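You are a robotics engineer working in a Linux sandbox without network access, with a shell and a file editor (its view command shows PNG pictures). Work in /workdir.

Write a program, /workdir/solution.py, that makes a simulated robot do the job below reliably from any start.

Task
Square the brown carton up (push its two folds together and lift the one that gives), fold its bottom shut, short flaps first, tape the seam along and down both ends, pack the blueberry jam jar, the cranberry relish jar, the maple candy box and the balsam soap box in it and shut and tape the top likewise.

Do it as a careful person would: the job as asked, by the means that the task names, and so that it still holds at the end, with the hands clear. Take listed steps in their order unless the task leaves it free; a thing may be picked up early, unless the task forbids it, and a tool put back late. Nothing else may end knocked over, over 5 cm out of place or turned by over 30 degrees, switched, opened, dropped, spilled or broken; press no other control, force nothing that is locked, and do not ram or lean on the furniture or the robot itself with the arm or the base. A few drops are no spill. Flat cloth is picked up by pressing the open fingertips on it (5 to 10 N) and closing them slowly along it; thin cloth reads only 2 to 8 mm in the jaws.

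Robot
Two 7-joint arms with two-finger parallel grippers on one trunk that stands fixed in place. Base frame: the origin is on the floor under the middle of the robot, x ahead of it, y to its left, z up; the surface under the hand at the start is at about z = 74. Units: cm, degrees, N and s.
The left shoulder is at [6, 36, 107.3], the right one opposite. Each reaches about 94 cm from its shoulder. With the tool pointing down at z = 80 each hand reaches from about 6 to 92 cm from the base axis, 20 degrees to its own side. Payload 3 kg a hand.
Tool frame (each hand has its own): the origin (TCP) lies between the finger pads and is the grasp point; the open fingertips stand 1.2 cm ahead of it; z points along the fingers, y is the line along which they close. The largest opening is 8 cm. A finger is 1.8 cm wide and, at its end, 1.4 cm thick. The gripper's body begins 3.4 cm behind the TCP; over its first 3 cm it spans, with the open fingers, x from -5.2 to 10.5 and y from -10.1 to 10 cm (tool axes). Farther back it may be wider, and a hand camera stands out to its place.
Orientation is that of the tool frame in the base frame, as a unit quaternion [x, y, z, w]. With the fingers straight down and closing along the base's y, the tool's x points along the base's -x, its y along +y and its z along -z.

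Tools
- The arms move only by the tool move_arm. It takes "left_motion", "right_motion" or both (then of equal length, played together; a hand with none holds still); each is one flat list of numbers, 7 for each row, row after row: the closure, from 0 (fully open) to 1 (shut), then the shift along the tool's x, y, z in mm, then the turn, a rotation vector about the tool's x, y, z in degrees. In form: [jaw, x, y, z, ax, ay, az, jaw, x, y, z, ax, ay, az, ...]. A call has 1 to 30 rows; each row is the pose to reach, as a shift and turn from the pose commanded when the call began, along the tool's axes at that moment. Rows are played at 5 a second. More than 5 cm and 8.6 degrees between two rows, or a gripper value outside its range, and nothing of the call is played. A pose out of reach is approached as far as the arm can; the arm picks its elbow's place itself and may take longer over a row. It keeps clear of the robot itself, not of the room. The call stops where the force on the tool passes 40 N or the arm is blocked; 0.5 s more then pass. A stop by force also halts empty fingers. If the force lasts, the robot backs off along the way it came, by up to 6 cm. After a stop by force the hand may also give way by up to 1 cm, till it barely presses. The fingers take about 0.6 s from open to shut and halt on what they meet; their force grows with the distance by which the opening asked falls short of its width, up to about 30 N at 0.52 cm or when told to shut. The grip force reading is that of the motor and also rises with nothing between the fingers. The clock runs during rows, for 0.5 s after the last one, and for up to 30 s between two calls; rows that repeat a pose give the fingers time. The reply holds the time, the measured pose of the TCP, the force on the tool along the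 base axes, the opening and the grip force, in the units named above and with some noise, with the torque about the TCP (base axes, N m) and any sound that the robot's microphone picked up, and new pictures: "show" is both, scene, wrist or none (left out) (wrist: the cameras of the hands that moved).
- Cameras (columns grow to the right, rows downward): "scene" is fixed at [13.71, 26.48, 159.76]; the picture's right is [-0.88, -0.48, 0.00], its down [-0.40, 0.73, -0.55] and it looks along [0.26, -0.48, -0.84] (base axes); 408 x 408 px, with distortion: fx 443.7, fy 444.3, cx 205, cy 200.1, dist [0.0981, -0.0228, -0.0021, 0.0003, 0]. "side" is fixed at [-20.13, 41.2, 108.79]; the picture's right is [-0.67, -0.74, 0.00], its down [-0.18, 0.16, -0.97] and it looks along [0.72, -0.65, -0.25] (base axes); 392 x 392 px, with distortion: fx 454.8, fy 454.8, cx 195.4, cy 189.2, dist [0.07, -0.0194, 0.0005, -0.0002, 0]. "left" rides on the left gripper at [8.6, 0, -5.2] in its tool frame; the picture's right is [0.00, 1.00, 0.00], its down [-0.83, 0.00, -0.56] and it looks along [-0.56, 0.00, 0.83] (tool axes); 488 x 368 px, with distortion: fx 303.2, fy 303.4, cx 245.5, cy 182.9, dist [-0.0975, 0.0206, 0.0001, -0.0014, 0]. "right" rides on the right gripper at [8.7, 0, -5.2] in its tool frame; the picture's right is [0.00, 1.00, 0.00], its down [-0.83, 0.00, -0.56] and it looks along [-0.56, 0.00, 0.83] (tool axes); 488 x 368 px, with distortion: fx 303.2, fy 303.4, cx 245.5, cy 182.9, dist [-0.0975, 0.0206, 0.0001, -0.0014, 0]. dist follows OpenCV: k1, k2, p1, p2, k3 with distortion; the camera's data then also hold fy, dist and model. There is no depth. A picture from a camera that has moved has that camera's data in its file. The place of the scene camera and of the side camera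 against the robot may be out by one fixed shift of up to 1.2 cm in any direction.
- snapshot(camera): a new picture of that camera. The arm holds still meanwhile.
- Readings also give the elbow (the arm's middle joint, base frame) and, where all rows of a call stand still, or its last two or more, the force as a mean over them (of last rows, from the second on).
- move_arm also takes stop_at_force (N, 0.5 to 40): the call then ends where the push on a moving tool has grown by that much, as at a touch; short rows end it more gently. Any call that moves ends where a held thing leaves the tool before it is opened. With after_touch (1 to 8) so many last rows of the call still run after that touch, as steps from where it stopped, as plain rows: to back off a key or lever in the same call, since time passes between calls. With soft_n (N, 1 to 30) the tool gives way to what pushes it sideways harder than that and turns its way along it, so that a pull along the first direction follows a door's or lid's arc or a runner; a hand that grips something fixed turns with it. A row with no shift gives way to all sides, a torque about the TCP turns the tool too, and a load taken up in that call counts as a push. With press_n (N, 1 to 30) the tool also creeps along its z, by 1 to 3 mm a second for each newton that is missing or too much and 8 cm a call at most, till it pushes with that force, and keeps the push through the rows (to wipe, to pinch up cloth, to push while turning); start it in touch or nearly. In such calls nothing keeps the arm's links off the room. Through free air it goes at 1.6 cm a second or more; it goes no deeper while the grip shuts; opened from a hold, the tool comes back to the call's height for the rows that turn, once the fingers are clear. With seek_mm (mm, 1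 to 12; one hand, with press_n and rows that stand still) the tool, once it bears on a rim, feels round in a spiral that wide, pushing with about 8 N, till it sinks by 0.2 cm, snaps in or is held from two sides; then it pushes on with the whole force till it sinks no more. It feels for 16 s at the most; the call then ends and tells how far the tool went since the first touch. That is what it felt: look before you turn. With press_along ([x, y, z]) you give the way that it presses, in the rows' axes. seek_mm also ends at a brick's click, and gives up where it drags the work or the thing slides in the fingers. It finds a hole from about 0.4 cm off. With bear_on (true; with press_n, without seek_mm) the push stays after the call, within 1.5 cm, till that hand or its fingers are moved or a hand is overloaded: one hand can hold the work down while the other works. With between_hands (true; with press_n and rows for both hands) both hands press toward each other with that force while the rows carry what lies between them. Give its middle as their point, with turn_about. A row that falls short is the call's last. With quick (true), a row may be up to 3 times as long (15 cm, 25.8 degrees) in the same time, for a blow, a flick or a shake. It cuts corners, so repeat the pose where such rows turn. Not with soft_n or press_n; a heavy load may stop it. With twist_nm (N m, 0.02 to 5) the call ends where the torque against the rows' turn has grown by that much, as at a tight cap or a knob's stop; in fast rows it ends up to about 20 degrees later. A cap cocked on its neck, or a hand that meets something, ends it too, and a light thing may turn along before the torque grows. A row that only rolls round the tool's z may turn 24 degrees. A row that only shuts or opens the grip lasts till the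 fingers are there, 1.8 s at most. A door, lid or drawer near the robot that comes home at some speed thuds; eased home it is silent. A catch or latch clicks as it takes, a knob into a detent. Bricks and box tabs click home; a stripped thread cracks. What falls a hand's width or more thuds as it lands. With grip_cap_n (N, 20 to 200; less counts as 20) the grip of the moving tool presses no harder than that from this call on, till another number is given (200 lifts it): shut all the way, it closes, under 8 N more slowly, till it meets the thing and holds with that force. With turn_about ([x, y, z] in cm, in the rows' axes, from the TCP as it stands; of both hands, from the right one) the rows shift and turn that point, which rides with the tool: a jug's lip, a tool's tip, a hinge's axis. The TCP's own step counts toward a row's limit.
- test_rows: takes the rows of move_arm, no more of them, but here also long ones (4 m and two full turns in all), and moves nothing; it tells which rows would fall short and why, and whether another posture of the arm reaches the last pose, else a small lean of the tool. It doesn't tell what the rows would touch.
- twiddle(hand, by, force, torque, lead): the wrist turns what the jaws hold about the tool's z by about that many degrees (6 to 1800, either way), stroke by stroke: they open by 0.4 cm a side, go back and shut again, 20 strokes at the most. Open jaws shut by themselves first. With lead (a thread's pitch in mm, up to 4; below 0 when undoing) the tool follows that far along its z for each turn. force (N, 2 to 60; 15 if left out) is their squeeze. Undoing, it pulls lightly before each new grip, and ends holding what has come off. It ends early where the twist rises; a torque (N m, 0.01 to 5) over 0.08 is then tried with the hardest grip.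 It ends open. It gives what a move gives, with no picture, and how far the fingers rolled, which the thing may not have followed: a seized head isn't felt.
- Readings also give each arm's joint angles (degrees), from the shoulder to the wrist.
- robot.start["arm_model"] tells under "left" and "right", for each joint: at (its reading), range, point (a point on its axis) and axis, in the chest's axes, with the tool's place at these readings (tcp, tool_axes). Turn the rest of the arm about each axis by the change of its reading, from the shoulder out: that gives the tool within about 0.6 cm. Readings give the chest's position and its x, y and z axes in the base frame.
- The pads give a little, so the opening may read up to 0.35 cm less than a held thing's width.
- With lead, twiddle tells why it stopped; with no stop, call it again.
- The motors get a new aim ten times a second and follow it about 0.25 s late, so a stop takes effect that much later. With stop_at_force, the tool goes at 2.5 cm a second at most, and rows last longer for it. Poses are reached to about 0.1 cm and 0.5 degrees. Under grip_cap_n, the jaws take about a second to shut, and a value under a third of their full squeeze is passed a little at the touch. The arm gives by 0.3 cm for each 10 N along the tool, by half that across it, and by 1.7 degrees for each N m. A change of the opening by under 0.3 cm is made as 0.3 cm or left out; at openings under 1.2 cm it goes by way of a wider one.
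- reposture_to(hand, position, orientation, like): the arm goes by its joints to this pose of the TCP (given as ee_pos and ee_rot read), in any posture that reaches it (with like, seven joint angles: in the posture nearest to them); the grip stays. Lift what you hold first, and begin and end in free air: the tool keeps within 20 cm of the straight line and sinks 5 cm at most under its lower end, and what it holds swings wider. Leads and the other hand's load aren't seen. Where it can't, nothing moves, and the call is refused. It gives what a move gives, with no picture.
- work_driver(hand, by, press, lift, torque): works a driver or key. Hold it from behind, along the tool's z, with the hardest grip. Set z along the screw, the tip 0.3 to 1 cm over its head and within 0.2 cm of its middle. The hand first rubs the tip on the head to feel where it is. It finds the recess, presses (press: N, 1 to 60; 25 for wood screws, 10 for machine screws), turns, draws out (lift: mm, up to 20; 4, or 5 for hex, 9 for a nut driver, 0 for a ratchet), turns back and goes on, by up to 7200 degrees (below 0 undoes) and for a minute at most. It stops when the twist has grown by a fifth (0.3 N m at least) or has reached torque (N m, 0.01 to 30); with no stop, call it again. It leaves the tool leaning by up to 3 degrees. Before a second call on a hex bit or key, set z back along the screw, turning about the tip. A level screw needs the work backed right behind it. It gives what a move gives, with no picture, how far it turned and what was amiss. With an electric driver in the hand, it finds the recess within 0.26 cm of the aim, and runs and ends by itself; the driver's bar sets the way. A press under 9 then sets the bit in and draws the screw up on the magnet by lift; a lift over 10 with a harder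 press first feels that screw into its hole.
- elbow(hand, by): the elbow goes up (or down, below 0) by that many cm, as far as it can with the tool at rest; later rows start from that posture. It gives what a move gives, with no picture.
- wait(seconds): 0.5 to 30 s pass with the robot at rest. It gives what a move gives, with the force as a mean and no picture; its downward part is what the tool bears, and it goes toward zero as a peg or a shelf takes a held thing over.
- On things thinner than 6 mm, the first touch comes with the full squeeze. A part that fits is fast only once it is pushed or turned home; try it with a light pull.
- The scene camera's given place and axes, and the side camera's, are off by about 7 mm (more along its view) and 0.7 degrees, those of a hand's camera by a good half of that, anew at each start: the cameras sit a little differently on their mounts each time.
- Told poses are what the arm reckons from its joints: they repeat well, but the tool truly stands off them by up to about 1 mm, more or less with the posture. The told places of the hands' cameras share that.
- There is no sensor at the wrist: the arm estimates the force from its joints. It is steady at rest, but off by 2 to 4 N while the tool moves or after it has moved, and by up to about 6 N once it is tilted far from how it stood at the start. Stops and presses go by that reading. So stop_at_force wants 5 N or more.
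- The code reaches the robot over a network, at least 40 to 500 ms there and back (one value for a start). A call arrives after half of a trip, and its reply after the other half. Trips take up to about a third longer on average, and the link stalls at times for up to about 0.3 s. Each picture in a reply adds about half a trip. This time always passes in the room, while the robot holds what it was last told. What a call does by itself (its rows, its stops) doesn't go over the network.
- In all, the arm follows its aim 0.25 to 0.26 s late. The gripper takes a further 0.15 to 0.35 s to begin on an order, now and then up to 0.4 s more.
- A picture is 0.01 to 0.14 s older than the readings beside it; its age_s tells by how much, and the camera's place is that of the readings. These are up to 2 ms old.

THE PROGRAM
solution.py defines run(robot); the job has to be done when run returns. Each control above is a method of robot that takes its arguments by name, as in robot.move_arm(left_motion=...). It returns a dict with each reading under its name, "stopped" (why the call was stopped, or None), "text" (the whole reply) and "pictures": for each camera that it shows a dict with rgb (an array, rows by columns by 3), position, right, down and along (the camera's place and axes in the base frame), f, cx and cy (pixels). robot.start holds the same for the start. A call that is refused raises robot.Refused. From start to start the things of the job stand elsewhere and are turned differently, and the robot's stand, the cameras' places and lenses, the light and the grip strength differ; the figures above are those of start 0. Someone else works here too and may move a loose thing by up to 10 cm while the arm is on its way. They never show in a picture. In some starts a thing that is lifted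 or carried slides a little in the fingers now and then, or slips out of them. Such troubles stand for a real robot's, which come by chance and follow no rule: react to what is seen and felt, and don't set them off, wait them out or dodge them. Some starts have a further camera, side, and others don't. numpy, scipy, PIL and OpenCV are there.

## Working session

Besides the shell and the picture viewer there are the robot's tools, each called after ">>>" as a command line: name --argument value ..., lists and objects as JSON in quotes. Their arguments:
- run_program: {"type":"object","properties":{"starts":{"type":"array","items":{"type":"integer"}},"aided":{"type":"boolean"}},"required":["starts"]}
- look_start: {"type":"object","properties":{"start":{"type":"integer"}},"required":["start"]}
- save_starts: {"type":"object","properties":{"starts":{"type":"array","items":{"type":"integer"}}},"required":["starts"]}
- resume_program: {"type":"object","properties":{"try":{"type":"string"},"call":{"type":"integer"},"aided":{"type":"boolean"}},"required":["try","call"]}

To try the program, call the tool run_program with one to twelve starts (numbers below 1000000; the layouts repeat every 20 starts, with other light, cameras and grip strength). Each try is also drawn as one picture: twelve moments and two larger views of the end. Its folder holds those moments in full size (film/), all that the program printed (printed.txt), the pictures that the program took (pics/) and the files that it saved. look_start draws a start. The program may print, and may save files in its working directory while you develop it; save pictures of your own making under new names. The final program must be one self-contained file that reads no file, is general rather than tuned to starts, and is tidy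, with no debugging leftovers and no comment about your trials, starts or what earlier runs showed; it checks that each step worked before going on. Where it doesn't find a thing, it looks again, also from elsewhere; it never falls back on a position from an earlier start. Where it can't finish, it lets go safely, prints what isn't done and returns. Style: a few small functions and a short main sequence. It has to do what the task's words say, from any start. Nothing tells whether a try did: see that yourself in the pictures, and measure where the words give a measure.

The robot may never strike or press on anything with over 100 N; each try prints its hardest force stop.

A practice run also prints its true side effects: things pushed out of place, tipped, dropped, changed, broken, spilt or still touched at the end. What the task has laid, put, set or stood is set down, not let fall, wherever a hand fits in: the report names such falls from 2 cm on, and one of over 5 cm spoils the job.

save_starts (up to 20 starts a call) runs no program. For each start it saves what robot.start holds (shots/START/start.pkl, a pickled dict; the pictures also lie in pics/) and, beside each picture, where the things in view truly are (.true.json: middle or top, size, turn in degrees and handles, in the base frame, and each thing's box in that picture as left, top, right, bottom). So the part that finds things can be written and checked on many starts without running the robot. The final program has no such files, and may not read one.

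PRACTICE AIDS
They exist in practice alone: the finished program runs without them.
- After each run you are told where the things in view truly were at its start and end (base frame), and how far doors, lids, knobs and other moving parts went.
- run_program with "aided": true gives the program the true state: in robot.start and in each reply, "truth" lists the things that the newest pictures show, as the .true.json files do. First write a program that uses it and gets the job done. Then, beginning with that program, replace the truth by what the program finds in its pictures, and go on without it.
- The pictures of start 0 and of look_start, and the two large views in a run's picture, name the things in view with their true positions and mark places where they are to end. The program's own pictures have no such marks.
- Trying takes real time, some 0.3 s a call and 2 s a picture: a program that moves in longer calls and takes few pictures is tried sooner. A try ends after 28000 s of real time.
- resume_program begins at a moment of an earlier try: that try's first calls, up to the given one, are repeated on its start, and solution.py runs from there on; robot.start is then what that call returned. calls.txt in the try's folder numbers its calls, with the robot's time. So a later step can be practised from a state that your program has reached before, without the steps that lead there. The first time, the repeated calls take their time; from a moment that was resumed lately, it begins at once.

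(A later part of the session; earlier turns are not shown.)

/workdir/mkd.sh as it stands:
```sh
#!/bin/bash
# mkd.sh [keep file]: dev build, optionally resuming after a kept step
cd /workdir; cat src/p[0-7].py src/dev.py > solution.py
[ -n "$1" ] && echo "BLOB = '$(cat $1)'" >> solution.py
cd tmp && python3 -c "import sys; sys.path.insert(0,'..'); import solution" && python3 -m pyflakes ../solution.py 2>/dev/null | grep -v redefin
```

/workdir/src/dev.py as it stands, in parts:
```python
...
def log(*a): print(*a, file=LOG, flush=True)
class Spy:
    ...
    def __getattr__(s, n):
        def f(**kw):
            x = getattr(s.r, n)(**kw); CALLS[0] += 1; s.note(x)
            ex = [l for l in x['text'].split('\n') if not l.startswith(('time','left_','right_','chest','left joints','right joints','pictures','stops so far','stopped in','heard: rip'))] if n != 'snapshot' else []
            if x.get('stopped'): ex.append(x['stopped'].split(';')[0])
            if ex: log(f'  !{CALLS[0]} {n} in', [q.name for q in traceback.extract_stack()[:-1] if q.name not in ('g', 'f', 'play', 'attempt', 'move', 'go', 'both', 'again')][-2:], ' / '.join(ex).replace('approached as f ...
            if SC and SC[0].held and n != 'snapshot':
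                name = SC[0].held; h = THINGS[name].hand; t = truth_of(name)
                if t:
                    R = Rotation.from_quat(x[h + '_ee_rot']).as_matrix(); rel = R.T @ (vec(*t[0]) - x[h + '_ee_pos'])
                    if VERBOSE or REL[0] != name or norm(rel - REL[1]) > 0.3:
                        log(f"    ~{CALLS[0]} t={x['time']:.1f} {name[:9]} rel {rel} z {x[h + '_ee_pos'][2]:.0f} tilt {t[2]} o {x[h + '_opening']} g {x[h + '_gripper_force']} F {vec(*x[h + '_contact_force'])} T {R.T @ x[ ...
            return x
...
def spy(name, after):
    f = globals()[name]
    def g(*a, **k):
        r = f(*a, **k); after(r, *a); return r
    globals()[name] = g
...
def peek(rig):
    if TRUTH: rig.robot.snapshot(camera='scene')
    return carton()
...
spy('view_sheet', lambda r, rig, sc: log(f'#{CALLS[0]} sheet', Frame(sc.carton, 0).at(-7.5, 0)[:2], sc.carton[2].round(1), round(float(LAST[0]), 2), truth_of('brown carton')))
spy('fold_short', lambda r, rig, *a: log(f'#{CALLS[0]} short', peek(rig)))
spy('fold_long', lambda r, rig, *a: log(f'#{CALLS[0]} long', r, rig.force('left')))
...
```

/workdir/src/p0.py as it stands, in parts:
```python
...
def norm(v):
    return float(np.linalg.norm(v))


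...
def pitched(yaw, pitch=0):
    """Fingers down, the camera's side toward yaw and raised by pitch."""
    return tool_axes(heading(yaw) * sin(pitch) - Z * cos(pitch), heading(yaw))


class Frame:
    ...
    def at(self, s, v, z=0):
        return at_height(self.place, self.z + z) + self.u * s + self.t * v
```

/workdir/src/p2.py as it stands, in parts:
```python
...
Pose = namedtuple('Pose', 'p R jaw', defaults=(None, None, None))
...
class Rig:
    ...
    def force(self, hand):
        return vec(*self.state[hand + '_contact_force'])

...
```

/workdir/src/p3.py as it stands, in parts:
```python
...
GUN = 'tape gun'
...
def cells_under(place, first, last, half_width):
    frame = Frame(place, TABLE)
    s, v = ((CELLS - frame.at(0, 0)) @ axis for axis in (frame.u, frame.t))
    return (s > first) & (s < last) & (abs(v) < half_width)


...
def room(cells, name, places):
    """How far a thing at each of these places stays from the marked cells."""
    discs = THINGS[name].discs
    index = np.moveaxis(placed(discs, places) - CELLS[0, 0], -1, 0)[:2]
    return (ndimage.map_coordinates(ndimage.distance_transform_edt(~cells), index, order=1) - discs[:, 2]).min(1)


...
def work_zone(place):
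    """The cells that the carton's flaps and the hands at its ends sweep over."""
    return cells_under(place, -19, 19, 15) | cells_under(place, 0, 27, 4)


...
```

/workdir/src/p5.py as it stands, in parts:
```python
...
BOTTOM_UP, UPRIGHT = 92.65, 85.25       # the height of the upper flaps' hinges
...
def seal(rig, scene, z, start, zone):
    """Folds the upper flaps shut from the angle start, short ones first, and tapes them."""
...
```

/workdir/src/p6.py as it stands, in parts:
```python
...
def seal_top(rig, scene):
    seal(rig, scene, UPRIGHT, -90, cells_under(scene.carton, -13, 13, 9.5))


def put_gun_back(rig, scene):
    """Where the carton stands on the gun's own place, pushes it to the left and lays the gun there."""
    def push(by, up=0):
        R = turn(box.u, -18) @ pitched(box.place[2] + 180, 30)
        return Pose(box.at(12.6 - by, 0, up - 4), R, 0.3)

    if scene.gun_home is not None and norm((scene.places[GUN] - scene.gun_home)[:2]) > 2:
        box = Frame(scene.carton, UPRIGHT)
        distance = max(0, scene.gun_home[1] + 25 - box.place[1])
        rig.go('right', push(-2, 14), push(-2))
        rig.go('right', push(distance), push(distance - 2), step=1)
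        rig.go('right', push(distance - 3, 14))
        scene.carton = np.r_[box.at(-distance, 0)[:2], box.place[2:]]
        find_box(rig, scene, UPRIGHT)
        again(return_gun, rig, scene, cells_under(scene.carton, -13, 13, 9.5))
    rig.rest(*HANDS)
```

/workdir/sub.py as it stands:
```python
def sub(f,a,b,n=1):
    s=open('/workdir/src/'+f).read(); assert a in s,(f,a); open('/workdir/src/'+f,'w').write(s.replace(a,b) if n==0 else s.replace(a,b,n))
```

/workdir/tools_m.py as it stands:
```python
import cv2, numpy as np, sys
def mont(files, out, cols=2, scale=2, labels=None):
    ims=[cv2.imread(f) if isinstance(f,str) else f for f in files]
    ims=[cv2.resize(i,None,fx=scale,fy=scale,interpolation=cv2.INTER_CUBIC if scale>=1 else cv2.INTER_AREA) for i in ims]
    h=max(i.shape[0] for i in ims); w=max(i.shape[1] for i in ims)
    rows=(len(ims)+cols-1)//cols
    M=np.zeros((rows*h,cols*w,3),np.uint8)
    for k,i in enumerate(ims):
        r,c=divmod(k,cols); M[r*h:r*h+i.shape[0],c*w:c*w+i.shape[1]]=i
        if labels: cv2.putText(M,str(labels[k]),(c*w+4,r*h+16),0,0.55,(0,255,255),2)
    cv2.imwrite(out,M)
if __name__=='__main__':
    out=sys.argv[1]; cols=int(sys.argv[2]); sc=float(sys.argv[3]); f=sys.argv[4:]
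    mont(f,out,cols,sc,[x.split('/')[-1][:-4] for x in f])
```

```bash
cd /workdir && python3 - <<'EOF'
from sub import sub
sub('p6.py', '''    seal(rig, scene, UPRIGHT, -90, cells_under(scene.carton, -13, 13, 9.5))
''', '''    beside = cells_under(scene.carton, -13, 13, 9.5)
    in_the_way = scene.gun_home is not None and room(beside, GUN, scene.gun_home)[0] <= 0
    seal(rig, scene, UPRIGHT, -90, work_zone(scene.carton) if in_the_way else beside)
''')
sub('p6.py', " and norm((scene.places[GUN] - scene.gun_home)[:2]) > 2:", ":")
sub('p6.py', '''pitched(box.place[2] + 180, 30)
        return Pose(box.at(12.6 - by, 0, up - 4), R, 0.3)''', '''pitched(box.place[2] + 180, 40)
        return Pose(box.at(12.8 - by, 0, up - 3), R, 0.3)''')
sub('dev.py', "spy('fold_short', lambda r, rig, *a: log(f'#{CALLS[0]} short', peek(rig)))", "spy('fold_short', lambda r, rig, *a: log(f'#{CALLS[0]} short', r, peek(rig)))\nspy('raise_short', lambda r, rig, *a: log(f'#{CALLS[0]} raised', peek(rig)))\nspy('hold_down', lambda r, rig, *a: log(f'#{CALLS[0]} hold', rig.force('left')))")
sub('dev.py', "            if SC and SC[0].held", "            if any(q.name == 'open_sheet' for q in traceback.extract_stack()): log('      os', x['left_contact_force'], x['right_contact_force'])\n            if SC and SC[0].held")
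EOF
./mkd.sh; cat bk.py | head -60; cat kin.py | head -50
```

```text
import numpy as np,pickle
from scipy.spatial.transform import Rotation as Rot
exec(open('/workdir/lib0.py').read().split('class Rig')[0])
sn=lambda d:np.sin(np.radians(d)); cs=lambda d:np.cos(np.radians(d))
def hd(yaw): return V(cs(yaw),sn(yaw),0)
class BArm:
    def __init__(s,start,h):
        m=start['arm_model'][h]; c=np.array(start['chest position']); s.h=h
        s.at=np.array(m['at']); s.ax=np.array([unit(a) for a in m['axis']]); s.pt=np.array(m['point'])+c
        s.lo,s.hi=np.array(m['range']).T; s.tcp=np.array(m['tcp'])+c; s.T=np.array(m['tool_axes']).T
        s.K=[np.cross(np.eye(3),a) for a in s.ax]
    def fk(s,q):
        n=len(q); R=np.tile(np.eye(3),(n,1,1)); p=np.zeros((n,3)); A=np.zeros((n,7,3)); P=A.copy(); d=np.radians(q-s.at)[:,:,None,None]
        for i,K in enumerate(s.K):
            A[:,i]=R@s.ax[i]; P[:,i]=R@s.pt[i]+p
            R=R@(np.eye(3)+np.sin(d[:,i])*K+(1-np.cos(d[:,i]))*(K@K)); p=P[:,i]-R@s.pt[i]
        return R@s.tcp+p,R@s.T,A,P
    def ik(s,p,R,q,n=40,mid=0.3):
        for it in range(n+1):
            p0,R0,A,P=s.fk(q)
            e=np.c_[p-p0,20*Rot.from_matrix(R@R0.transpose(0,2,1)).as_rotvec()]
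            if it==n: break
            Jt=np.concatenate([np.cross(A,p0[:,None]-P),20*A],2); J=Jt.transpose(0,2,1); Ji=Jt@np.linalg.inv(J@Jt+0.3*np.eye(6))
            dq=(Ji@e[:,:,None])[:,:,0]
            if it<n-3:
                g=-mid*3*((2*q-s.lo-s.hi)/(s.hi-s.lo))**7; dq+=g-(Ji@(J@g[:,:,None]))[:,:,0]
            dq*=np.minimum(1,0.4/np.maximum(np.abs(dq).max(1,keepdims=True),1e-9))
            q=np.clip(q+np.degrees(dq),s.lo,s.hi)
        return q,np.linalg.norm(e,axis=1),P
    def paths(s,path,n=60,k0=0,q0=None):
        """returns Q (m,len,7), P (m,len,7,3), margin for postures that follow the path"""
        q=s.lo+(0.1+0.8*np.random.default_rng(0).random((n,7)))*(s.hi-s.lo); q[:,0]*=0.6
        if q0 is not None: q=np.array([q0],float)
        q,e,P=s.ik(*path[k0][:2],q,30); q=q[e<0.2]
        if not len(q): return None
        Q=np.zeros((len(q),len(path),7)); PP=np.zeros((len(q),len(path),7,3)); ok=np.ones(len(q),bool)
        for idx in(range(k0,len(path)),range(k0,-1,-1)):
            x=q
            for i in idx:
                x0=x; x,e,P=s.ik(*path[i][:2],x,6,0.1); ok&=(e<0.3)&(np.abs(x-x0).max(1)<45); Q[:,i]=x; PP[:,i]=P
        if not ok.any(): return None
        Q=Q[ok]; return Q,PP[ok],np.minimum(Q-s.lo,s.hi-Q).min((1,2))
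S=pickle.load(open('/workdir/shots/14/start.pkl','rb')); BA={h:BArm(S,h) for h in('left','right')}
def best(h,path,k0=0,zel=98,n=60):
    r=BA[h].paths(path,n,k0)
    if r is None: return -1,None,None
    Q,P,m=r; sg=1 if h=='left' else -1
    ok=(P[:,:,3,2].min(1)>zel)&((sg*P[:,:,3,1]).min(1)>14)&(P[:,:,4,2].min(1)>84)
    if not ok.any(): return -2,None,None
    i=np.argmax(np.where(ok,m,-9)); return m[i],Q[i],P[i]
def gunpath(c,dy,ztop,flip,beta,gx=-4):
    d=hd(dy); out=[]
    for s_,z,ph in [(-12.6,-5,90),(-12.6,-2,90),(-12.6,1.2,85),(-8,1.2,75),(-4,1.2,65),(0,1.2,55),(4,1.2,45),(8,1.2,37),(12.6,1.2,30),(12.6,-2,30),(12.6,-5,30),(12.6,-5,45),(12.6,-5,60)]:
        xg=-(cs(ph)*d+sn(ph)*Z); yg=cs(ph)*Z-sn(ph)*d; zg=np.cross(xg,yg)
        p=V(*c,ztop)+d*s_+Z*z-(14.15-gx)*xg+3.35*yg
        out.append((p,frame(-zg*cs(beta)+xg*sn(beta),yg*flip)))
    return out
import numpy as np, pickle
from scipy.spatial.transform import Rotation as Rot
exec(open('/workdir/lib0.py').read())
def skew(a): return np.array([[0,-a[2],a[1]],[a[2],0,-a[0]],[-a[1],a[0],0]])
class Arm:
    def __init__(s,start,h):
        m=start['arm_model'][h]; s.h=h
        s.at=np.array(m['at']); s.ax=np.array([unit(a) for a in m['axis']]); s.pt=np.array(m['point'])+np.array(start['chest position'])
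        s.rng=np.array(m['range']); s.tcp=np.array(m['tcp'])+np.array(start['chest position']); s.T=np.array(m['tool_axes']).T
        s.K=[skew(a) for a in s.ax]; s.K2=[k@k for k in s.K]
    def fk(s,q):
        R=np.eye(3); p=np.zeros(3); A=np.zeros((7,3)); P=np.zeros((7,3)); d=np.radians(q-s.at); sn=np.sin(d); cs=1-np.cos(d)
        for i in range(7):
            A[i]=R@s.ax[i]; P[i]=R@s.pt[i]+p
            R=R@(np.eye(3)+sn[i]*s.K[i]+cs[i]*s.K2[i]); p=P[i]-R@s.pt[i]
        return R@s.tcp+p,R@s.T,A,P
    def ik(s,p,R,q,n=60,mid=0.0):
        q=np.array(q,float); c=s.rng.mean(1); w=(s.rng[:,1]-s.rng[:,0])/2
        for it in range(n):
            p0,R0,A,P=s.fk(q); M=R@R0.T
            e=np.r_[p-p0,20*Rot.from_matrix(M).as_rotvec()]
            ok=np.linalg.norm(e)<0.05
            if ok and (not mid or it>n//2): break
            J=np.vstack([np.cross(A,p0-P).T,20*A.T]); Ji=J.T@np.linalg.inv(J@J.T+0.5*np.eye(6))
            dq=Ji@e
            if mid and it<=n//2:
                x=(q-c)/w; g=-mid*x**7*3; dq+=g-np.linalg.pinv(J)@(J@g)
            m=np.abs(dq).max(); dq*=min(1,0.3/max(m,1e-9))
            q=np.clip(q+np.degrees(dq),s.rng[:,0],s.rng[:,1])
        return q,np.linalg.norm(e)
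    def margin(s,q): return np.minimum(q-s.rng[:,0],s.rng[:,1]-q).min()
    def sols(s,p,R,n=30,seed=0):
        rg=np.random.default_rng(seed); out=[]
        for i in range(n):
            q0=s.rng[:,0]+(0.1+0.8*rg.random(7))*(s.rng[:,1]-s.rng[:,0]); q0[0]*=0.5;q0[2]*=0.6
            q,e=s.ik(p,R,q0,60,0.3)
            if e<0.1 and not any(np.abs(q-o).max()<25 for o in out): out.append(q)
        return sorted(out,key=lambda q:-s.margin(q))
    def track(s,path,q,mid=0.0):
        Q=[]
        for p,R in path:
            q,e=s.ik(p,R,q,12,mid)
            if e>0.3: return Q,False
            Q.append(q)
        return Q,True
S=pickle.load(open('/workdir/shots/14/start.pkl','rb')); AR={h:Arm(S,h) for h in('left','right')}
```

>>> run_program --starts '[86,89,84,73]' --aided true

```text
start 86: the program ran to its end; ended at 274 s after 116 calls; force stops 0; side effects: none; picture: runs/051_start86/film.png
truly, at the start (base frame, cm): brown carton middle [61.3, -20.5, 74.2], turned -106.0 degrees; blueberry jam jar middle [73.5, 4.1, 76.8], turned 84.0 degrees; brown carton inside top [56.5, -19.1, 81.8], turned -106.0 degrees; cranberry relish jar middle [73.7, 14.0, 76.8], turned -109.0 degrees; maple candy box middle [60.0, 3.6, 75.5], turned 170.0 degrees; balsam soap box middle [55.7, 18.1, 75.5], turned 60.0 degrees; brown carton back wall middle [57.3, -34.9, 75.1], turned to 178.0 degrees (shut 90.0, open 0.0); brown carton back top flap middle [66.3, -37.4, 75.1], turned to 0.0 degrees (shut 90.0, open 0.0); brown carton front top flap middle [70.4, -23.0, 74.2], turned to 0.0 degrees (shut 90.0, open 0.0); brown carton back bottom flap middle [48.2, -32.3, 75.1], turned to 0.0 degrees (shut 90.0, open 0.0); brown carton left wall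 middle [62.3, -17.1, 74.8], turned to 2.0 degrees (shut 90.0, open 0.0); brown carton left top flap middle [70.9, -19.5, 74.8], turned to 0.0 degrees (shut 90.0, open 0.0); brown carton right bottom flap middle [47.6, -35.8, 74.4], turned to -0.0 degrees (shut 90.0, open 0.0); brown carton front bottom flap middle [52.3, -17.9, 74.2], turned to 0.0 degrees (shut 90.0, open 0.0); brown carton left bottom flap middle [53.6, -14.6, 74.8], turned to 0.0 degrees (shut 90.0, open 0.0); red tape gun middle [65.5, -55.4, 76.9], turned 10.0 degrees
truly, at the end (base frame, cm): brown carton middle [42.8, -32.8, 87.1], turned -89.0 degrees; blueberry jam jar middle [73.5, 4.1, 76.8], turned 84.0 degrees; brown carton inside top [50.5, -32.7, 92.1], turned -89.0 degrees; cranberry relish jar middle [73.7, 14.0, 76.8], turned -109.0 degrees; maple candy box middle [68.0, 25.1, 75.5], turned 170.0 degrees; balsam soap box middle [55.7, 18.1, 75.5], turned 60.0 degrees; brown carton right bottom flap middle [50.7, -40.3, 92.4], turned to 88.1 degrees (shut 90.0, open 0.0); brown carton right wall middle [50.7, -44.1, 87.1], turned to 88.7 degrees (shut 90.0, open 0.0); brown carton front bottom flap middle [42.9, -32.8, 96.5], turned to 0.1 degrees (shut 90.0, open 0.0); brown carton back bottom flap middle [58.2, -32.9, 96.5], turned to 0.0 degrees (shut 90.0, open 0.0); brown carton right top flap middle [50.7, -44.1, 78.2], turned to 0.0 degrees (shut 90.0, open 0.0); brown carton back wall middle [58.2, -32.9, 87.1], turned to 91.3 degrees (shut 90.0, open 0.0); brown carton left bottom flap middle [50.4, -25.5, 92.1], turned to 93.1 degrees (shut 90.0, open 0.0); red tape gun middle [61.9, -59.1, 76.9], turned 10.0 degrees; brown carton front top flap middle [42.9, -32.8,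 77.8], turned to 0.8 degrees (shut 90.0, open 0.0); brown carton left wall middle [50.4, -21.7, 87.1], turned to 88.7 degrees (shut 90.0, open 0.0)
truly, parts that move: brown carton back wall turns from 90 (shut) to 0 (open) degrees: 178 at the start, 45 to 178 on the way, 91.3 at the end; brown carton back top flap turns from 90 (shut) to 0 (open) degrees: 0 at the start, 0 to 0.6 on the way, 0.6 at the end; brown carton front top flap turns from 90 (shut) to 0 (open) degrees: 0 at the start, 0 to 0.9 on the way, 0.8 at the end; brown carton back bottom flap turns from 90 (shut) to 0 (open) degrees: 0 at the start, 0 to 0 on the way, 0 at the end; brown carton left wall turns from 90 (shut) to 0 (open) degrees: 2 at the start, 2 to 135 on the way, 88.7 at the end; brown carton left top flap turns from 90 (shut) to 0 (open) degrees: 0 at the start, 0 to 0 on the way, -0 at the end; brown carton right bottom flap turns from 90 (shut) to 0 (open) degrees: -0 at the start, -0.1 to 145.2 on the way, 88.1 at the end; brown carton front bottom flap turns from 90 (shut) to 0 (open) degrees: 0 at the start, 0 to 0.1 on the way, 0.1 at the end
STOP 4 left hand out of reach, approached as far as the arm can: row 14 (row 14: the arm would meet the other arm; short by 2.4 cm and 0.0 degrees)

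start 89: the program crashed; ended at 848 s after 336 calls; force stops 0; side effects: gift gun is still touched; maple candy box was let fall 2 cm into its place; picture: runs/051_start89/film.png
truly, at the start (base frame, cm): brown carton middle [38.8, -10.1, 74.2], turned -11.0 degrees; blueberry jam jar middle [50.5, 13.7, 76.8], turned -41.0 degrees; brown carton inside top [37.9, -15.0, 81.8], turned -11.0 degrees; cranberry relish jar middle [53.7, 30.1, 76.8], turned 58.0 degrees; maple candy box middle [32.8, 12.5, 75.5], turned 161.0 degrees; balsam soap box middle [39.4, 24.3, 75.5], turned -111.0 degrees; brown carton back wall middle [53.5, -13.0, 75.1], turned to 178.0 degrees (shut 90.0, open 0.0); brown carton back bottom flap middle [51.7, -22.2, 75.1], turned to 0.0 degrees (shut 90.0, open 0.0); brown carton right bottom flap middle [55.2, -22.5, 74.4], turned to -0.0 degrees (shut 90.0, open 0.0); brown carton back top flap middle [55.4, -3.8, 75.1], turned to 0.0 degrees (shut 90.0, open 0.0); brown carton right top flap middle [58.7, -4.9, 74.4], turned to -0.0 degrees (shut 90.0, open 0.0); carton leaflet middle [77.7, -10.6, 87.3], turned -97.0 degrees; brown carton front bottom flap middle [37.0, -19.3, 74.2], turned to 0.0 degrees (shut 90.0, open 0.0); red tape gun middle [45.2, -37.3, 76.9], turned 14.0 degrees; brown carton left wall middle [35.4, -9.4, 74.8], turned to 2.0 degrees (shut 90.0, open 0.0); brown carton left bottom flap middle [33.6, -18.2, 74.8], turned to 0.0 degrees (shut 90.0, open 0.0)
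truly, at the end (base frame, cm): blueberry jam jar middle [40.1, -23.9, 77.1], turned 68.0 degrees; brown carton inside top [43.4, -25.3, 74.8], turned -107.0 degrees; cranberry relish jar middle [46.8, -25.9, 77.1], turned -32.0 degrees; maple candy box middle [40.4, -31.2, 76.2], turned 169.0 degrees; balsam soap box middle [45.4, -18.0, 76.2], turned -22.0 degrees; red tape gun middle [43.9, -50.6, 103.7], turned 69.0 degrees; brown carton left top flap middle [45.4, -17.9, 84.9], turned to 90.2 degrees (shut 90.0, open 0.0); brown carton back top flap middle [39.8, -23.7, 85.3], turned to 90.3 degrees (shut 90.0, open 0.0); brown carton front top flap middle [47.1, -26.4, 85.3], turned to 90.3 degrees (shut 90.0, open 0.0); brown carton left wall middle [46.6, -14.3, 79.7], turned to 91.6 degrees (shut 90.0, open 0.0); brown carton back wall middle [36.2, -22.6, 79.7], turned to 88.4 degrees (shut 90.0, open 0.0); brown carton left bottom flap middle [45.4, -17.9, 74.5], turned to 89.7 degrees (shut 90.0, open 0.0); brown carton back bottom flap middle [39.8, -23.7, 74.2], turned to 90.0 degrees (shut 90.0, open 0.0); brown carton front bottom flap middle [47.1, -26.4, 74.2], turned to 90.0 degrees (shut 90.0, open 0.0); brown carton right bottom flap middle [41.5, -32.1, 74.5], turned to 89.7 degrees (shut 90.0, open 0.0); carton leaflet middle [77.8, -10.6, 87.3], turned -97.0 degrees
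truly, parts that move: brown carton back wall turns from 90 (shut) to 0 (open) degrees: 178 at the start, 45 to 178 on the way, 88.4 at the end; brown carton back bottom flap turns from 90 (shut) to 0 (open) degrees: 0 at the start, 0 to 90.4 on the way, 90 at the end; brown carton right bottom flap turns from 90 (shut) to 0 (open) degrees: -0 at the start, -0.1 to 150.1 on the way, 89.7 at the end; brown carton back top flap turns from 90 (shut) to 0 (open) degrees: 0 at the start, -159.2 to 90.4 on the way, 90.3 at the end; brown carton right top flap turns from 90 (shut) to 0 (open) degrees: -0 at the start, -164.3 to 150.5 on the way, 90.2 at the end; brown carton front bottom flap turns from 90 (shut) to 0 (open) degrees: 0 at the start, 0 to 90.4 on the way, 90 at the end; brown carton left wall turns from 90 (shut) to 0 (open) degrees: 2 at the start, 2 to 135 on the way, 91.6 at the end; brown carton left bottom flap turns from 90 (shut) to 0 (open) degrees: 0 at the start, -0.4 to 151.3 on the way, 89.7 at the end
Traceback (most recent call last):
  File "solution.py", line 1234, in run
    step(rig, scene); keep(number, scene)
    ~~~~^^^^^^^^^^^^
  File "solution.py", line 1108, in seal_top
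    seal(rig, scene, UPRIGHT, -90, work_zone(scene.carton) if in_the_way else beside)
    ~~~~^^^^^^^^^^^^^^^^^^^^^^^^^^^^^^^^^^^^^^^^^^^^^^^^^^^^^^^^^^^^^^^^^^^^^^^^^^^^^
  File "solution.py", line 994, in seal
    again(return_gun, rig, scene, zone)
    ~~~~~^^^^^^^^^^^^^^^^^^^^^^^^^^^^^^
  File "solution.py", line 552, in again
    return step(*arguments)
  File "solution.py", line 975, in return_gun
    lay_down(rig, scene, spare_place(scene, GUN, zone, scene.gun_home), 26)
                         ~~~~~~~~~~~^^^^^^^^^^^^^^^^^^^^^^^^^^^^^^^^^^
  File "solution.py", line 587, in spare_place
    to_border, to_others = room(~scene.free, name, places), room(crowd, name, places)
                                                            ~~~~^^^^^^^^^^^^^^^^^^^^^
  File "solution.py", line 359, in room
    return (ndimage.map_coordinates(ndimage.distance_transform_edt(~cells), index, order=1) - discs[:, 2]).min(1)
            ~~~~~~~~~~~~~~~~~~~~~~~^^^^^^^^^^^^^^^^^^^^^^^^^^^^^^^^^^^^^^^^^^^^^^^^^^^^^^^^
RuntimeError: invalid shape for coordinate array

start 84: the program ran to its end; ended at 838 s after 354 calls; force stops 0; side effects: balsam soap box was let fall 2 cm into its place; picture: runs/051_start84/film.png
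truly, at the start (base frame, cm): brown carton middle [40.5, -11.3, 74.2], turned -101.0 degrees; blueberry jam jar middle [51.6, 14.1, 76.8], turned 64.0 degrees; brown carton inside top [35.6, -10.3, 81.8], turned -101.0 degrees; cranberry relish jar middle [51.6, 25.6, 76.8], turned -179.0 degrees; maple candy box middle [40.8, 9.9, 75.5], turned 135.0 degrees; balsam soap box middle [36.6, 19.6, 75.5], turned -4.0 degrees; carton leaflet middle [72.4, -17.2, 87.3], turned -97.0 degrees; brown carton left top flap middle [50.0, -9.5, 74.8], turned to 0.0 degrees (shut 90.0, open 0.0); brown carton front top flap middle [49.7, -13.0, 74.2], turned to 0.0 degrees (shut 90.0, open 0.0); brown carton back top flap middle [46.9, -27.7, 75.1], turned to 0.0 degrees (shut 90.0, open 0.0); brown carton right top flap middle [45.9, -31.1, 74.4], turned to -0.0 degrees (shut 90.0, open 0.0); brown carton left wall middle [41.1, -7.8, 74.8], turned to 2.0 degrees (shut 90.0, open 0.0); brown carton left bottom flap middle [32.3, -6.1, 74.8], turned to 0.0 degrees (shut 90.0, open 0.0)
truly, at the end (base frame, cm): brown carton middle [49.9, -28.1, 79.7], turned -110.0 degrees; blueberry jam jar middle [39.5, -24.0, 77.1], turned 168.0 degrees; brown carton inside top [42.7, -25.5, 74.8], turned -110.0 degrees; cranberry relish jar middle [45.9, -27.1, 77.1], turned 93.0 degrees; maple candy box middle [39.5, -31.5, 76.2], turned -14.0 degrees; balsam soap box middle [45.3, -18.7, 76.2], turned -26.0 degrees; red tape gun middle [42.7, -49.4, 76.9], turned 12.0 degrees; brown carton right top flap middle [40.4, -32.2, 84.9], turned to 90.2 degrees (shut 90.0, open 0.0); brown carton right wall middle [39.0, -35.7, 79.7], turned to 92.2 degrees (shut 90.0, open 0.0); brown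 carton front top flap middle [46.3, -26.8, 85.3], turned to 90.3 degrees (shut 90.0, open 0.0); brown carton back top flap middle [39.3, -23.6, 85.3], turned to 90.3 degrees (shut 90.0, open 0.0)
truly, parts that move: brown carton left top flap turns from 90 (shut) to 0 (open) degrees: 0 at the start, -159.9 to 150 on the way, 90.1 at the end; brown carton front top flap turns from 90 (shut) to 0 (open) degrees: 0 at the start, -161.2 to 90.4 on the way, 90.3 at the end; brown carton back top flap turns from 90 (shut) to 0 (open) degrees: 0 at the start, -163.7 to 90.3 on the way, 90.3 at the end; brown carton right top flap turns from 90 (shut) to 0 (open) degrees: -0 at the start, -160.3 to 150.4 on the way, 90.2 at the end; brown carton left wall turns from 90 (shut) to 0 (open) degrees: 2 at the start, 2 to 135 on the way, 92.2 at the end; brown carton left bottom flap turns from 90 (shut) to 0 (open) degrees: 0 at the start, -0.1 to 150.1 on the way, 89.7 at the end; brown carton right wall turns from 90 (shut) to 0 (open) degrees: 2 at the start, 2 to 135 on the way, 92.2 at the end; brown carton back wall turns from 90 (shut) to 0 (open) degrees: 178 at the start, 45 to 178 on the way, 87.8 at the end
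DONE

start 73: the program ran to its end; ended at 862 s after 381 calls; force stops 0; side effects: none; picture: runs/051_start73/film.png
truly, at the start (base frame, cm): brown carton middle [41.9, -29.7, 74.2], turned -62.0 degrees; blueberry jam jar middle [59.5, -5.7, 76.8], turned -173.0 degrees; brown carton inside top [37.5, -32.1, 81.8], turned -62.0 degrees; cranberry relish jar middle [56.8, 9.3, 76.8], turned -96.0 degrees; maple candy box middle [38.3, -6.8, 75.5], turned 148.0 degrees; balsam soap box middle [43.2, 3.9, 75.5], turned -96.0 degrees; brown carton left wall middle [40.2, -26.6, 74.8], turned to 2.0 degrees (shut 90.0, open 0.0); brown carton left top flap middle [48.1, -22.4, 74.8], turned to 0.0 degrees (shut 90.0, open 0.0); brown carton left bottom flap middle [32.3, -30.9, 74.8], turned to 0.0 degrees (shut 90.0, open 0.0); brown carton front top flap middle [50.1, -25.3, 74.2], turned to 0.0 degrees (shut 90.0, open 0.0); brown carton front bottom flap middle [33.6, -34.2, 74.2], turned to 0.0 degrees (shut 90.0, open 0.0); brown carton back wall middle [49.0, -42.9, 75.1], turned to 178.0 degrees (shut 90.0, open 0.0); brown carton back top flap middle [57.2, -38.5, 75.1], turned to 0.0 degrees (shut 90.0, open 0.0); brown carton back bottom flap middle [40.7, -47.4, 75.1], turned to 0.0 degrees (shut 90.0, open 0.0); brown carton right bottom flap middle [42.7, -50.3, 74.4], turned to -0.0 degrees (shut 90.0, open 0.0); red tape gun middle [46.7, -63.8, 76.9], turned 19.0 degrees
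truly, at the end (base frame, cm): brown carton middle [51.5, -25.4, 79.7], turned -105.0 degrees; blueberry jam jar middle [41.0, -22.2, 77.1], turned -60.0 degrees; brown carton inside top [44.1, -23.4, 74.8], turned -105.0 degrees; cranberry relish jar middle [47.7, -24.5, 77.1], turned -164.0 degrees; maple candy box middle [41.3, -29.6, 76.2], turned 171.0 degrees; balsam soap box middle [45.7, -16.4, 76.2], turned -22.0 degrees; red tape gun middle [46.9, -63.7, 76.9], turned 19.0 degrees; brown carton right top flap middle [42.4, -30.3, 84.9], turned to 90.4 degrees (shut 90.0, open 0.0); brown carton right wall middle [41.2, -33.9, 79.7], turned to 91.9 degrees (shut 90.0, open 0.0); brown carton front top flap middle [47.8, -24.4, 85.3], turned to 90.3 degrees (shut 90.0, open 0.0); brown carton back top flap middle [40.5, -21.9, 85.3], turned to 90.3 degrees (shut 90.0, open 0.0); brown carton right bottom flap middle [42.4, -30.3, 74.5], turned to 89.7 degrees (shut 90.0, open 0.0)
truly, parts that move: brown carton left wall turns from 90 (shut) to 0 (open) degrees: 2 at the start, 2 to 135 on the way, 91.9 at the end; brown carton left top flap turns from 90 (shut) to 0 (open) degrees: 0 at the start, -159.5 to 148.9 on the way, 90.5 at the end; brown carton left bottom flap turns from 90 (shut) to 0 (open) degrees: 0 at the start, -0.2 to 152.8 on the way, 89.7 at the end; brown carton front top flap turns from 90 (shut) to 0 (open) degrees: 0 at the start, -159.9 to 90.3 on the way, 90.3 at the end; brown carton front bottom flap turns from 90 (shut) to 0 (open) degrees: 0 at the start, 0 to 90.4 on the way, 90 at the end; brown carton back wall turns from 90 (shut) to 0 (open) degrees: 178 at the start, 45 to 178 on the way, 88.1 at the end; brown carton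 back top flap turns from 90 (shut) to 0 (open) degrees: 0 at the start, -159.4 to 90.4 on the way, 90.3 at the end; brown carton back bottom flap turns from 90 (shut) to 0 (open) degrees: 0 at the start, 0 to 90.4 on the way, 90 at the end
DONE
```

```bash
cd /workdir; for s in 86 89; do echo == $s; cut -c1-200 runs/051_start$s/log.txt | grep -v "~\|locate"; done
```

```text
== 86
#17 KEEP 0 t=27
edge 41.5 work [ 50.5 -33.  -90.    0. ] {'left': array([-0.39,  0.37,  0.  ]), 'right': array([-0.2 , -0.17,  0.  ])}
#26 took tape gun [ 65.56 -55.24   9.82] ([65.4, -55.3, 78.9], 10.0, 0) o 2.2
#41 took maple candy box [ 59.98   3.64 170.06] ([60.0, 3.7, 77.5], 170.0, 0) o 4.9
#51 sheet [ 61.26 -20.15] -105.9 0.72 ([61.3, -20.4, 74.2], -106.0, 0)
#61 sheet [ 55.77 -16.59] -94.9 0.66 ([55.5, -16.8, 74.2], -96.0, 0)
      os [0.9, -0.3, 1.3] [1.1, -0.1, 1.0]
      os [-0.1, 0.2, 1.2] [0.2, -0.9, 1.3]
      os [1.0, 21.6, 3.5] [-1.1, -22.1, 0.2]
      os [1.4, 10.8, 1.7] [-1.3, -11.4, 1.2]
      os [-0.3, 12.1, -0.2] [-2.0, -10.4, 18.1]
      os [-0.7, -0.4, -0.2] [0.7, -3.6, 16.6]
      os [-0.5, -0.3, 0.3] [-0.6, -5.6, 10.5]
      os [-0.8, -0.2, 0.2] [0.3, -3.8, 9.9]
      os [-0.4, -0.4, 0.1] [0.0, 0.0, 5.2]
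      os [-0.7, 0.0, 0.6] [0.5, 0.0, -0.4]
#75 KEEP 1 t=165
#87 KEEP 2 t=194
#97 KEEP 3 t=216
#110 short True bawa=91 lebo=93 ribo=88 tilt 90 ([50.5, -32.7, 92.1], -89.0)
  !112 move_arm in ['seal', 'fold_long'] left hand out of reach, : row 14 (row 14: the arm would meet the other arm; short by 2.4 cm and 0.0 degrees)
STOP left hand out of reach, approached as far as the arm can: row 14 (row 14: the arm would meet the other arm; short by 2.4 cm and 0.0 degrees) ['run:1234', 'seal_bottom:1003', 'seal:985', 'g:1203',
#112 END t=265 | l [ 37.8 -20.5 104.1] F[1. 0. 1.] o8.0 [33, 17, 36, 107, -45, 56, 93] | r [ 63.3 -42.9 104. ] F[ 1. -0.  1.] o8.0 [-21, 26, 19, 86, -10, 97, -1]
== 89
#17 KEEP 0 t=28
edge 21.5 work [  42.5  -26.  -112.     0. ] {'left': array([ 0.18, -0.05,  0.  ]), 'right': array([ 0.12, -0.57,  0.  ])}
#26 took tape gun [ 45.28 -37.24  14.35] ([45.2, -37.4, 79.0], 14.0, 0) o 2.2
#34 sheet [ 38.87 -10.2 ] -11.9 0.78 ([38.8, -10.1, 74.2], -11.0, 0)
#44 sheet [ 38.55 -14.26] -41.2 0.78 ([38.6, -14.1, 74.2], -40.0, 0)
#54 sheet [ 43.9  -15.72] -76.5 0.78 ([44.0, -15.6, 74.2], -76.0, 0)
#64 sheet [ 46.76 -16.58] -95.9 0.78 ([46.9, -16.6, 74.2], -95.0, 0)
      os [1.1, 0.2, 0.7] [-1.0, -0.5, -1.3]
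      os [0.4, 1.0, 1.4] [0.2, 0.9, 2.1]
      os [-0.5, 20.9, 6.3] [-2.5, -21.0, -1.0]
      os [1.3, 10.0, 3.7] [-1.3, -11.4, -1.0]
      os [-0.2, 13.1, -0.3] [-6.5, -9.5, 23.1]
      os [0.3, 2.2, 0.7] [-4.9, -2.5, 22.7]
      os [0.5, 1.6, 0.5] [-0.7, -5.9, 11.5]
      os [0.4, 1.6, 0.5] [-0.8, -4.6, 11.6]
      os [-0.1, 1.9, 0.4] [-1.0, 0.3, 5.9]
      os [1.1, 2.6, 1.7] [-0.3, 0.8, -2.3]
#78 KEEP 1 t=187
#90 KEEP 2 t=216
#100 KEEP 3 t=239
#113 short True bawa=91 lebo=92 ribo=91 tilt 90 ([42.6, -25.8, 92.1], -112.0)
#120 hold [-1.4  2.5 19.5]
#121 long True [-0.7  1.8 18.5]
#130 took tape gun [ 52.16 -53.15  13.85] ([52.2, -53.3, 78.9], 14.0, 0) o 2.2
#140 hold [ 0.3 -0.9 20.1]
  !144 move_arm in ['roll', 'carry'] heard: snap
    contrast [0.35 0.38 0.41 0.41 0.42 0.42 0.4  0.38 0.38 0.38 0.37]
    contrast [0.39 0.38 0.37 0.36]
    contrast [0.39 0.38 0.37 0.37]
#162 KEEP 4 t=413
#181 KEEP 5 t=463
#196 KEEP 6 t=503
#205 took blueberry jam jar [ 50.52  13.62 208.46] ([50.6, 13.6, 78.8], -41.0, 0) o 5.0
  !208 move_arm in ['set_down', 'carry'] stopped in row 6 (left hand): the force on the tool changed by as much as was asked
#213 packed blueberry jam jar ([39.9, -24.4, 77.2], 69.0, 0)
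#226 took cranberry relish jar [ 53.73  30.04 -95.45] ([53.7, 30.1, 78.8], 58.0, 0) o 5.0
  !230 move_arm in ['set_down', 'carry'] stopped in row 6 (left hand): the force on the tool changed by as much as was asked
#235 packed cranberry relish jar ([46.3, -26.4, 77.2], -32.0, 0)
#248 took maple candy box [ 32.73  12.51 -19.18] ([32.8, 12.5, 77.5], 161.0, 0) o 4.88
  !252 move_arm in ['set_down', 'carry'] stopped in row 6 (left hand): the force on the tool changed by as much as was asked
#257 packed maple candy box ([40.4, -31.8, 76.2], 170.0, 0)
#270 took balsam soap box [ 39.4   24.3  249.03] ([39.4, 24.4, 77.5], -111.0, 0) o 4.78
  !274 move_arm in ['set_down', 'carry'] stopped in row 6 (left hand): the force on the tool changed by as much as was asked
#279 packed balsam soap box ([45.3, -18.5, 76.2], -23.0, 0)
#283 KEEP 7 t=687
#290 raised babo=90 bato=-84 bawa=88 frbo=90 frto=-83 lebo=90 leto=9 ribo=90 rito=10 tilt 90 ([43.4, -25.4, 74.8], -106.0)
#302 short True babo=90 bato=-84 bawa=88 frbo=90 frto=-83 lebo=90 leto=88 ribo=90 rito=86 tilt 90 ([43.4, -25.4, 74.8], -106.0)
#310 hold [-4.1  0.6 19.6]
#311 long True [-1.2 -1.1 18.5]
#320 took tape gun [ 56.37 -47.1   14.24] ([56.3, -47.3, 78.8], 14.0, 0) o 2.2
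#330 hold [-0.8 -0.7 19.3]
  !334 move_arm in ['roll', 'carry'] heard: snap
```

```bash
cd /workdir && for s in 84 73; do echo == $s; cut -c1-170 runs/051_start$s/log.txt | grep -v "~\|locate\|took\|KEEP"; done
```

```text
== 84
edge 21.5 work [  42.5  -26.  -112.     0. ] {'left': array([ 0.02, -0.04,  0.  ]), 'right': array([-0.08,  0.35,  0.  ])}
#51 sheet [ 40.37 -11.34] -100.6 0.85 ([40.5, -11.3, 74.2], -101.0, 0)
#61 sheet [ 46.64 -16.57] -96.0 0.83 ([46.7, -16.4, 74.2], -96.0, 0)
      os [-1.2, -0.1, -0.5] [0.4, -0.1, -0.4]
      os [0.1, 1.1, 1.1] [0.1, -0.4, 0.3]
      os [2.3, 22.3, 4.2] [-2.1, -26.4, -0.9]
      os [0.1, 9.3, 1.2] [-2.0, -9.5, -1.3]
      os [1.1, 13.9, -1.2] [0.2, -11.8, 22.7]
      os [-0.6, 1.0, -0.9] [-2.1, -2.1, 21.9]
      os [0.9, 0.5, -1.0] [-2.3, -8.3, 14.7]
      os [0.8, 0.5, -1.0] [-1.7, -5.6, 12.4]
      os [0.7, 0.4, -1.0] [-1.2, 2.8, 8.3]
      os [0.6, 0.5, -1.2] [0.8, 0.0, -0.6]
#110 short True bawa=91 lebo=91 ribo=91 tilt 90 ([42.5, -25.9, 92.1], -112.0)
#117 hold [-1.3  4.1 19.9]
#118 long True [ 2.4  2.8 12.5]
#137 hold [ 3.6  2.4 18.1]
  !141 move_arm in ['roll', 'carry'] heard: snap
    contrast [0.41 0.41 0.42 0.42 0.43 0.42 0.42 0.4  0.43 0.42 0.44]
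    contrast [0.42 0.42 0.4  0.42]
    contrast [0.28 0.3  0.27 0.29]
#209 packed blueberry jam jar ([39.1, -24.3, 77.2], 170.0, 0)
#230 packed cranberry relish jar ([45.6, -26.6, 77.2], 95.0, 0)
  !241 move_arm in ['put_in', 'take'] the left wrist leant on something, up to 14 N / stopped in row 4 (left hand): the arm was blocked
  !253 move_arm in ['set_down', 'carry'] stopped in row 6 (left hand): the force on the tool changed by as much as was asked
#258 packed maple candy box ([39.3, -31.8, 76.2], -13.0, 0)
#279 packed balsam soap box ([45.1, -19.0, 76.2], -26.0, 0)
#290 raised babo=90 bato=-86 bawa=88 frbo=90 frto=-84 lebo=90 leto=10 ribo=90 rito=10 tilt 90 ([42.6, -25.5, 74.8], -109.0)
#302 short True babo=90 bato=-86 bawa=88 frbo=90 frto=-84 lebo=90 leto=88 ribo=90 rito=88 tilt 90 ([42.6, -25.5, 74.8], -109.0)
#310 hold [ 0.7  4.2 17. ]
#311 long True [ 2.2  2.4 12.9]
  !326 move_arm in ['roll', 'carry'] heard: snap, rip
#330 hold [ 0.5  0.7 18.1]
  !334 move_arm in ['roll', 'carry'] heard: snap
    contrast [0.4  0.43 0.42 0.42 0.43 0.43 0.42 0.43 0.41 0.42 0.44]
    contrast [0.41 0.41 0.12 0.02]
    contrast [0.33 0.32 0.31 0.31]
== 73
edge 26.5 work [  44.  -26. -112.    0.] {'left': array([-0.06,  0.39,  0.  ]), 'right': array([0.33, 0.06, 0.  ])}
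#86 sheet [ 41.85 -29.58] -62.2 0.7 ([41.9, -29.7, 74.2], -62.0, 0)
#96 sheet [ 46.53 -16.9 ] -95.6 0.8 ([46.7, -17.0, 74.2], -95.0, 0)
      os [-0.4, 0.5, 0.3] [-0.1, -1.0, -1.1]
      os [-1.4, 0.4, 0.5] [0.0, -1.6, -0.7]
      os [1.1, 21.5, 4.6] [-2.2, -22.7, -1.3]
      os [-0.5, 8.6, 2.0] [-1.5, -9.5, -0.6]
      os [-0.3, 13.3, -0.1] [-1.9, -9.0, 20.1]
      os [-0.6, 0.2, 0.5] [1.4, -2.5, 18.0]
      os [-0.9, 0.0, 0.9] [-0.6, -7.7, 12.5]
      os [-0.9, 0.1, 0.7] [-0.6, -5.8, 11.6]
      os [-1.4, 0.3, -0.1] [-0.9, -1.8, 4.8]
      os [-0.4, 1.0, -0.2] [-0.2, -0.9, -1.4]
#145 short True bawa=91 lebo=93 ribo=91 tilt 90 ([43.9, -25.9, 92.1], -112.0)
#152 hold [-1.6  1.7 19.5]
#153 long True [-0.7 -0.5 17.4]
#172 hold [ 0.6 -0.7 20.2]
  !176 move_arm in ['roll', 'carry'] heard: snap
    contrast [0.4  0.4  0.41 0.39 0.42 0.42 0.41 0.41 0.43 0.38 0.36]
    contrast [0.41 0.4  0.38 0.39]
    contrast [0.32 0.32 0.31 0.31]
#244 packed blueberry jam jar ([40.8, -22.6, 77.2], -59.0, 0)
#264 packed cranberry relish jar ([47.2, -24.7, 77.2], -166.0, 0)
  !281 move_arm in ['set_down', 'carry'] stopped in row 6 (left hand): the force on the tool changed by as much as was asked
#286 packed maple candy box ([41.1, -30.1, 76.2], 171.0, 0)
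#306 packed balsam soap box ([45.5, -16.7, 76.2], -21.0, 0)
#317 raised babo=90 bato=-83 bawa=88 frbo=90 frto=-84 lebo=90 leto=9 ribo=90 rito=10 tilt 90 ([44.2, -23.4, 74.8], -105.0)
#329 short True babo=90 bato=-83 bawa=88 frbo=90 frto=-84 lebo=90 leto=87 ribo=90 rito=88 tilt 90 ([44.2, -23.4, 74.8], -105.0)
#337 hold [-3.2  1.8 20.8]
#338 long True [-0.3  0.9 16.4]
#357 hold [ 0.1 -0.4 21.7]
  !361 move_arm in ['roll', 'carry'] heard: snap
    contrast [0.41 0.42 0.41 0.42 0.42 0.44 0.43 0.42 0.44 0.39 0.35]
    contrast [0.39 0.39 0.39 0.39]
    contrast [0.33 0.32 0.31 0.29]
```

```bash
cd /workdir && python3 tools_m.py tmp/a.png 3 1.3 $(ls runs/051_start84/pics/*right.png | tail -3); sed -n 318,336p runs/051_start84/calls.txt | tr '\n' ';'; grep "~" runs/051_start84/log.txt | cut -c1-200; grep "locate" runs/051_start84/log.txt | tail -4 | cut -c1-200;  grep "took" runs/051_start84/log.txt | cut -c1-200
```

```text
318 743.6 s move_arm;319 746.0 s move_arm;320 747.5 s move_arm;321 750.2 s move_arm;322 757.0 s move_arm;323 759.2 s move_arm;324 761.8 s move_arm;325 763.7 s move_arm;326 768.1 s move_arm;327 774.2 s move_arm;328 776.4 s move_arm;329 778.1 s move_arm;330 779.0 s move_arm;331 785.2 s move_arm;332 790.5 s move_arm;333 793.7 s move_arm;334 797.0 s move_arm;335 799.2 s move_arm;336 802.1 s move_arm;    ~27 t=48.4 tape gun rel [-4.46  1.77  1.11] z 84 tilt 2 o 2.21 g 22.8 F [-0.5 -0.1 -4.3] T [-0.03  0.19  0.05]
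    ~42 t=79.0 maple can rel [0.11 0.02 1.37] z 84 tilt 0 o 4.9 g 17.8 F [ 0.5 -0.3 -1.4] T [-0.02  0.04 -0.08]
    ~128 t=295.1 tape gun rel [-4.26  1.77  1.08] z 103 tilt 2 o 2.21 g 22.9 F [-0.3  0.2 -3.6] T [0.01 0.4  0.17]
    ~139 t=334.9 tape gun rel [-4.58  1.39  1.1 ] z 105 tilt 91 o 2.32 g 22.6 F [-0.8  0.8 -3.8] T [-0.12 -0.05  0.08]
    ~140 t=338.2 tape gun rel [-4.72  0.97  0.98] z 100 tilt 91 o 2.51 g 23.3 F [-2.4 -5.  -2.1] T [ 0.08 -0.18  0.51]
    ~142 t=343.7 tape gun rel [-4.69  1.64  1.12] z 115 tilt 91 o 2.21 g 22.8 F [-2.1 -1.9 -6.7] T [-0.55  0.16  0.07]
    ~203 t=488.4 blueberry rel [-0.88  0.02  2.8 ] z 95 tilt 1 o 4.97 g 18.1 F [-0.9 -0.5 -2.1] T [-0.08 -0.07 -0.09]
    ~223 t=528.9 cranberry rel [-0.97  0.03  2.94] z 95 tilt 0 o 4.99 g 19.1 F [ 1.3  1.3 -3.3] T [ 0.01 -0.12 -0.06]
    ~250 t=582.0 maple can rel [ 2.26 -0.03  3.37] z 95 tilt 19 o 4.9 g 18.1 F [ 0.  -1.5 -1.8] T [-0.01  0.26 -0.03]
    ~255 t=592.5 maple can rel [1.4  0.56 5.5 ] z 81 tilt 0 o 5.77 g 0.0 F [-1.3  0.3  1.2] T [-0.01 -0.15 -0.22]
    ~272 t=628.2 balsam so rel [1.62 0.06 2.82] z 95 tilt 19 o 4.81 g 18.5 F [-1.  -2.  -0.3] T [-0.18  0.14 -0.03]
    ~276 t=636.2 balsam so rel [ 0.33 -0.25  4.92] z 81 tilt 0 o 5.8 g 0.0 F [-1.7  0.7  3.2] T [ 0.01 -0.23 -0.04]
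    ~321 t=750.2 tape gun rel [-4.37  1.78  1.3 ] z 103 tilt 3 o 2.21 g 23.1 F [ 0.4 -0.3 -4.8] T [-0.02  0.43  0.12]
    ~332 t=790.5 tape gun rel [-4.55  1.38  1.22] z 98 tilt 90 o 2.3 g 23.2 F [ 0.4 -0.9 -2.6] T [-0.   -0.16  0.08]
    ~333 t=793.7 tape gun rel [-4.77  1.04  1.1 ] z 92 tilt 91 o 2.48 g 23.2 F [-2.6 -3.  -1.2] T [ 0.34 -0.16  0.63]
    ~335 t=799.2 tape gun rel [-4.73  1.65  1.24] z 108 tilt 90 o 2.21 g 22.7 F [ 0.   0.3 -6.2] T [-0.24  0.23  0.01]
#262 locate [  42.37  -25.5  -109.31    0.  ] 0.63 babo=90 bato=-86 bawa=88 frbo=90 frto=-85 lebo=90 leto=-84 ribo=90 rito=-85 tilt 90 ([42.3, -25.9, 74.8], -108.0)
#283 locate [  42.58  -25.52 -109.98    0.  ] 0.64 babo=90 bato=-86 bawa=88 frbo=90 frto=-85 lebo=90 leto=-84 ribo=90 rito=-85 tilt 90 ([42.5, -25.9, 74.8], -109.0)
#313 locate [  42.53  -25.22 -109.79    0.  ] 0.56 babo=90 bato=90 bawa=88 frbo=90 frto=90 lebo=90 leto=90 ribo=90 rito=90 tilt 90 ([42.7, -25.5, 74.8], -110.0)
#346 locate [  42.65  -25.24 -110.06    0.  ] 0.89 babo=90 bato=90 bawa=88 frbo=90 frto=90 lebo=90 leto=90 ribo=90 rito=90 tilt 90 ([42.7, -25.5, 74.8], -110.0)
#26 took tape gun [ 42.34 -49.21  11.71] ([42.5, -49.3, 78.7], 12.0, 2) o 2.21
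#41 took maple candy box [ 40.82   9.98 -45.47] ([40.9, 10.0, 77.5], 135.0, 0) o 4.9
#127 took tape gun [ 41.1  -58.    11.81] ([41.1, -58.0, 78.7], 12.0, 2) o 2.21
#202 took blueberry jam jar [ 51.6   14.18 144.16] ([51.5, 14.2, 78.8], 64.0, 0) o 4.97
#222 took cranberry relish jar [ 51.64  25.62 -10.72] ([51.6, 25.6, 78.7], -179.0, 0) o 4.99
#249 took maple candy box [ 64.05  14.11 -45.26] ([64.1, 14.1, 77.5], 135.0, 0) o 4.9
#271 took balsam soap box [ 36.59  19.68 176.27] ([36.6, 19.6, 77.5], -4.0, 0) o 4.81
#320 took tape gun [ 42.47 -55.85  11.89] ([42.4, -56.1, 78.6], 12.0, 3) o 2.21
```

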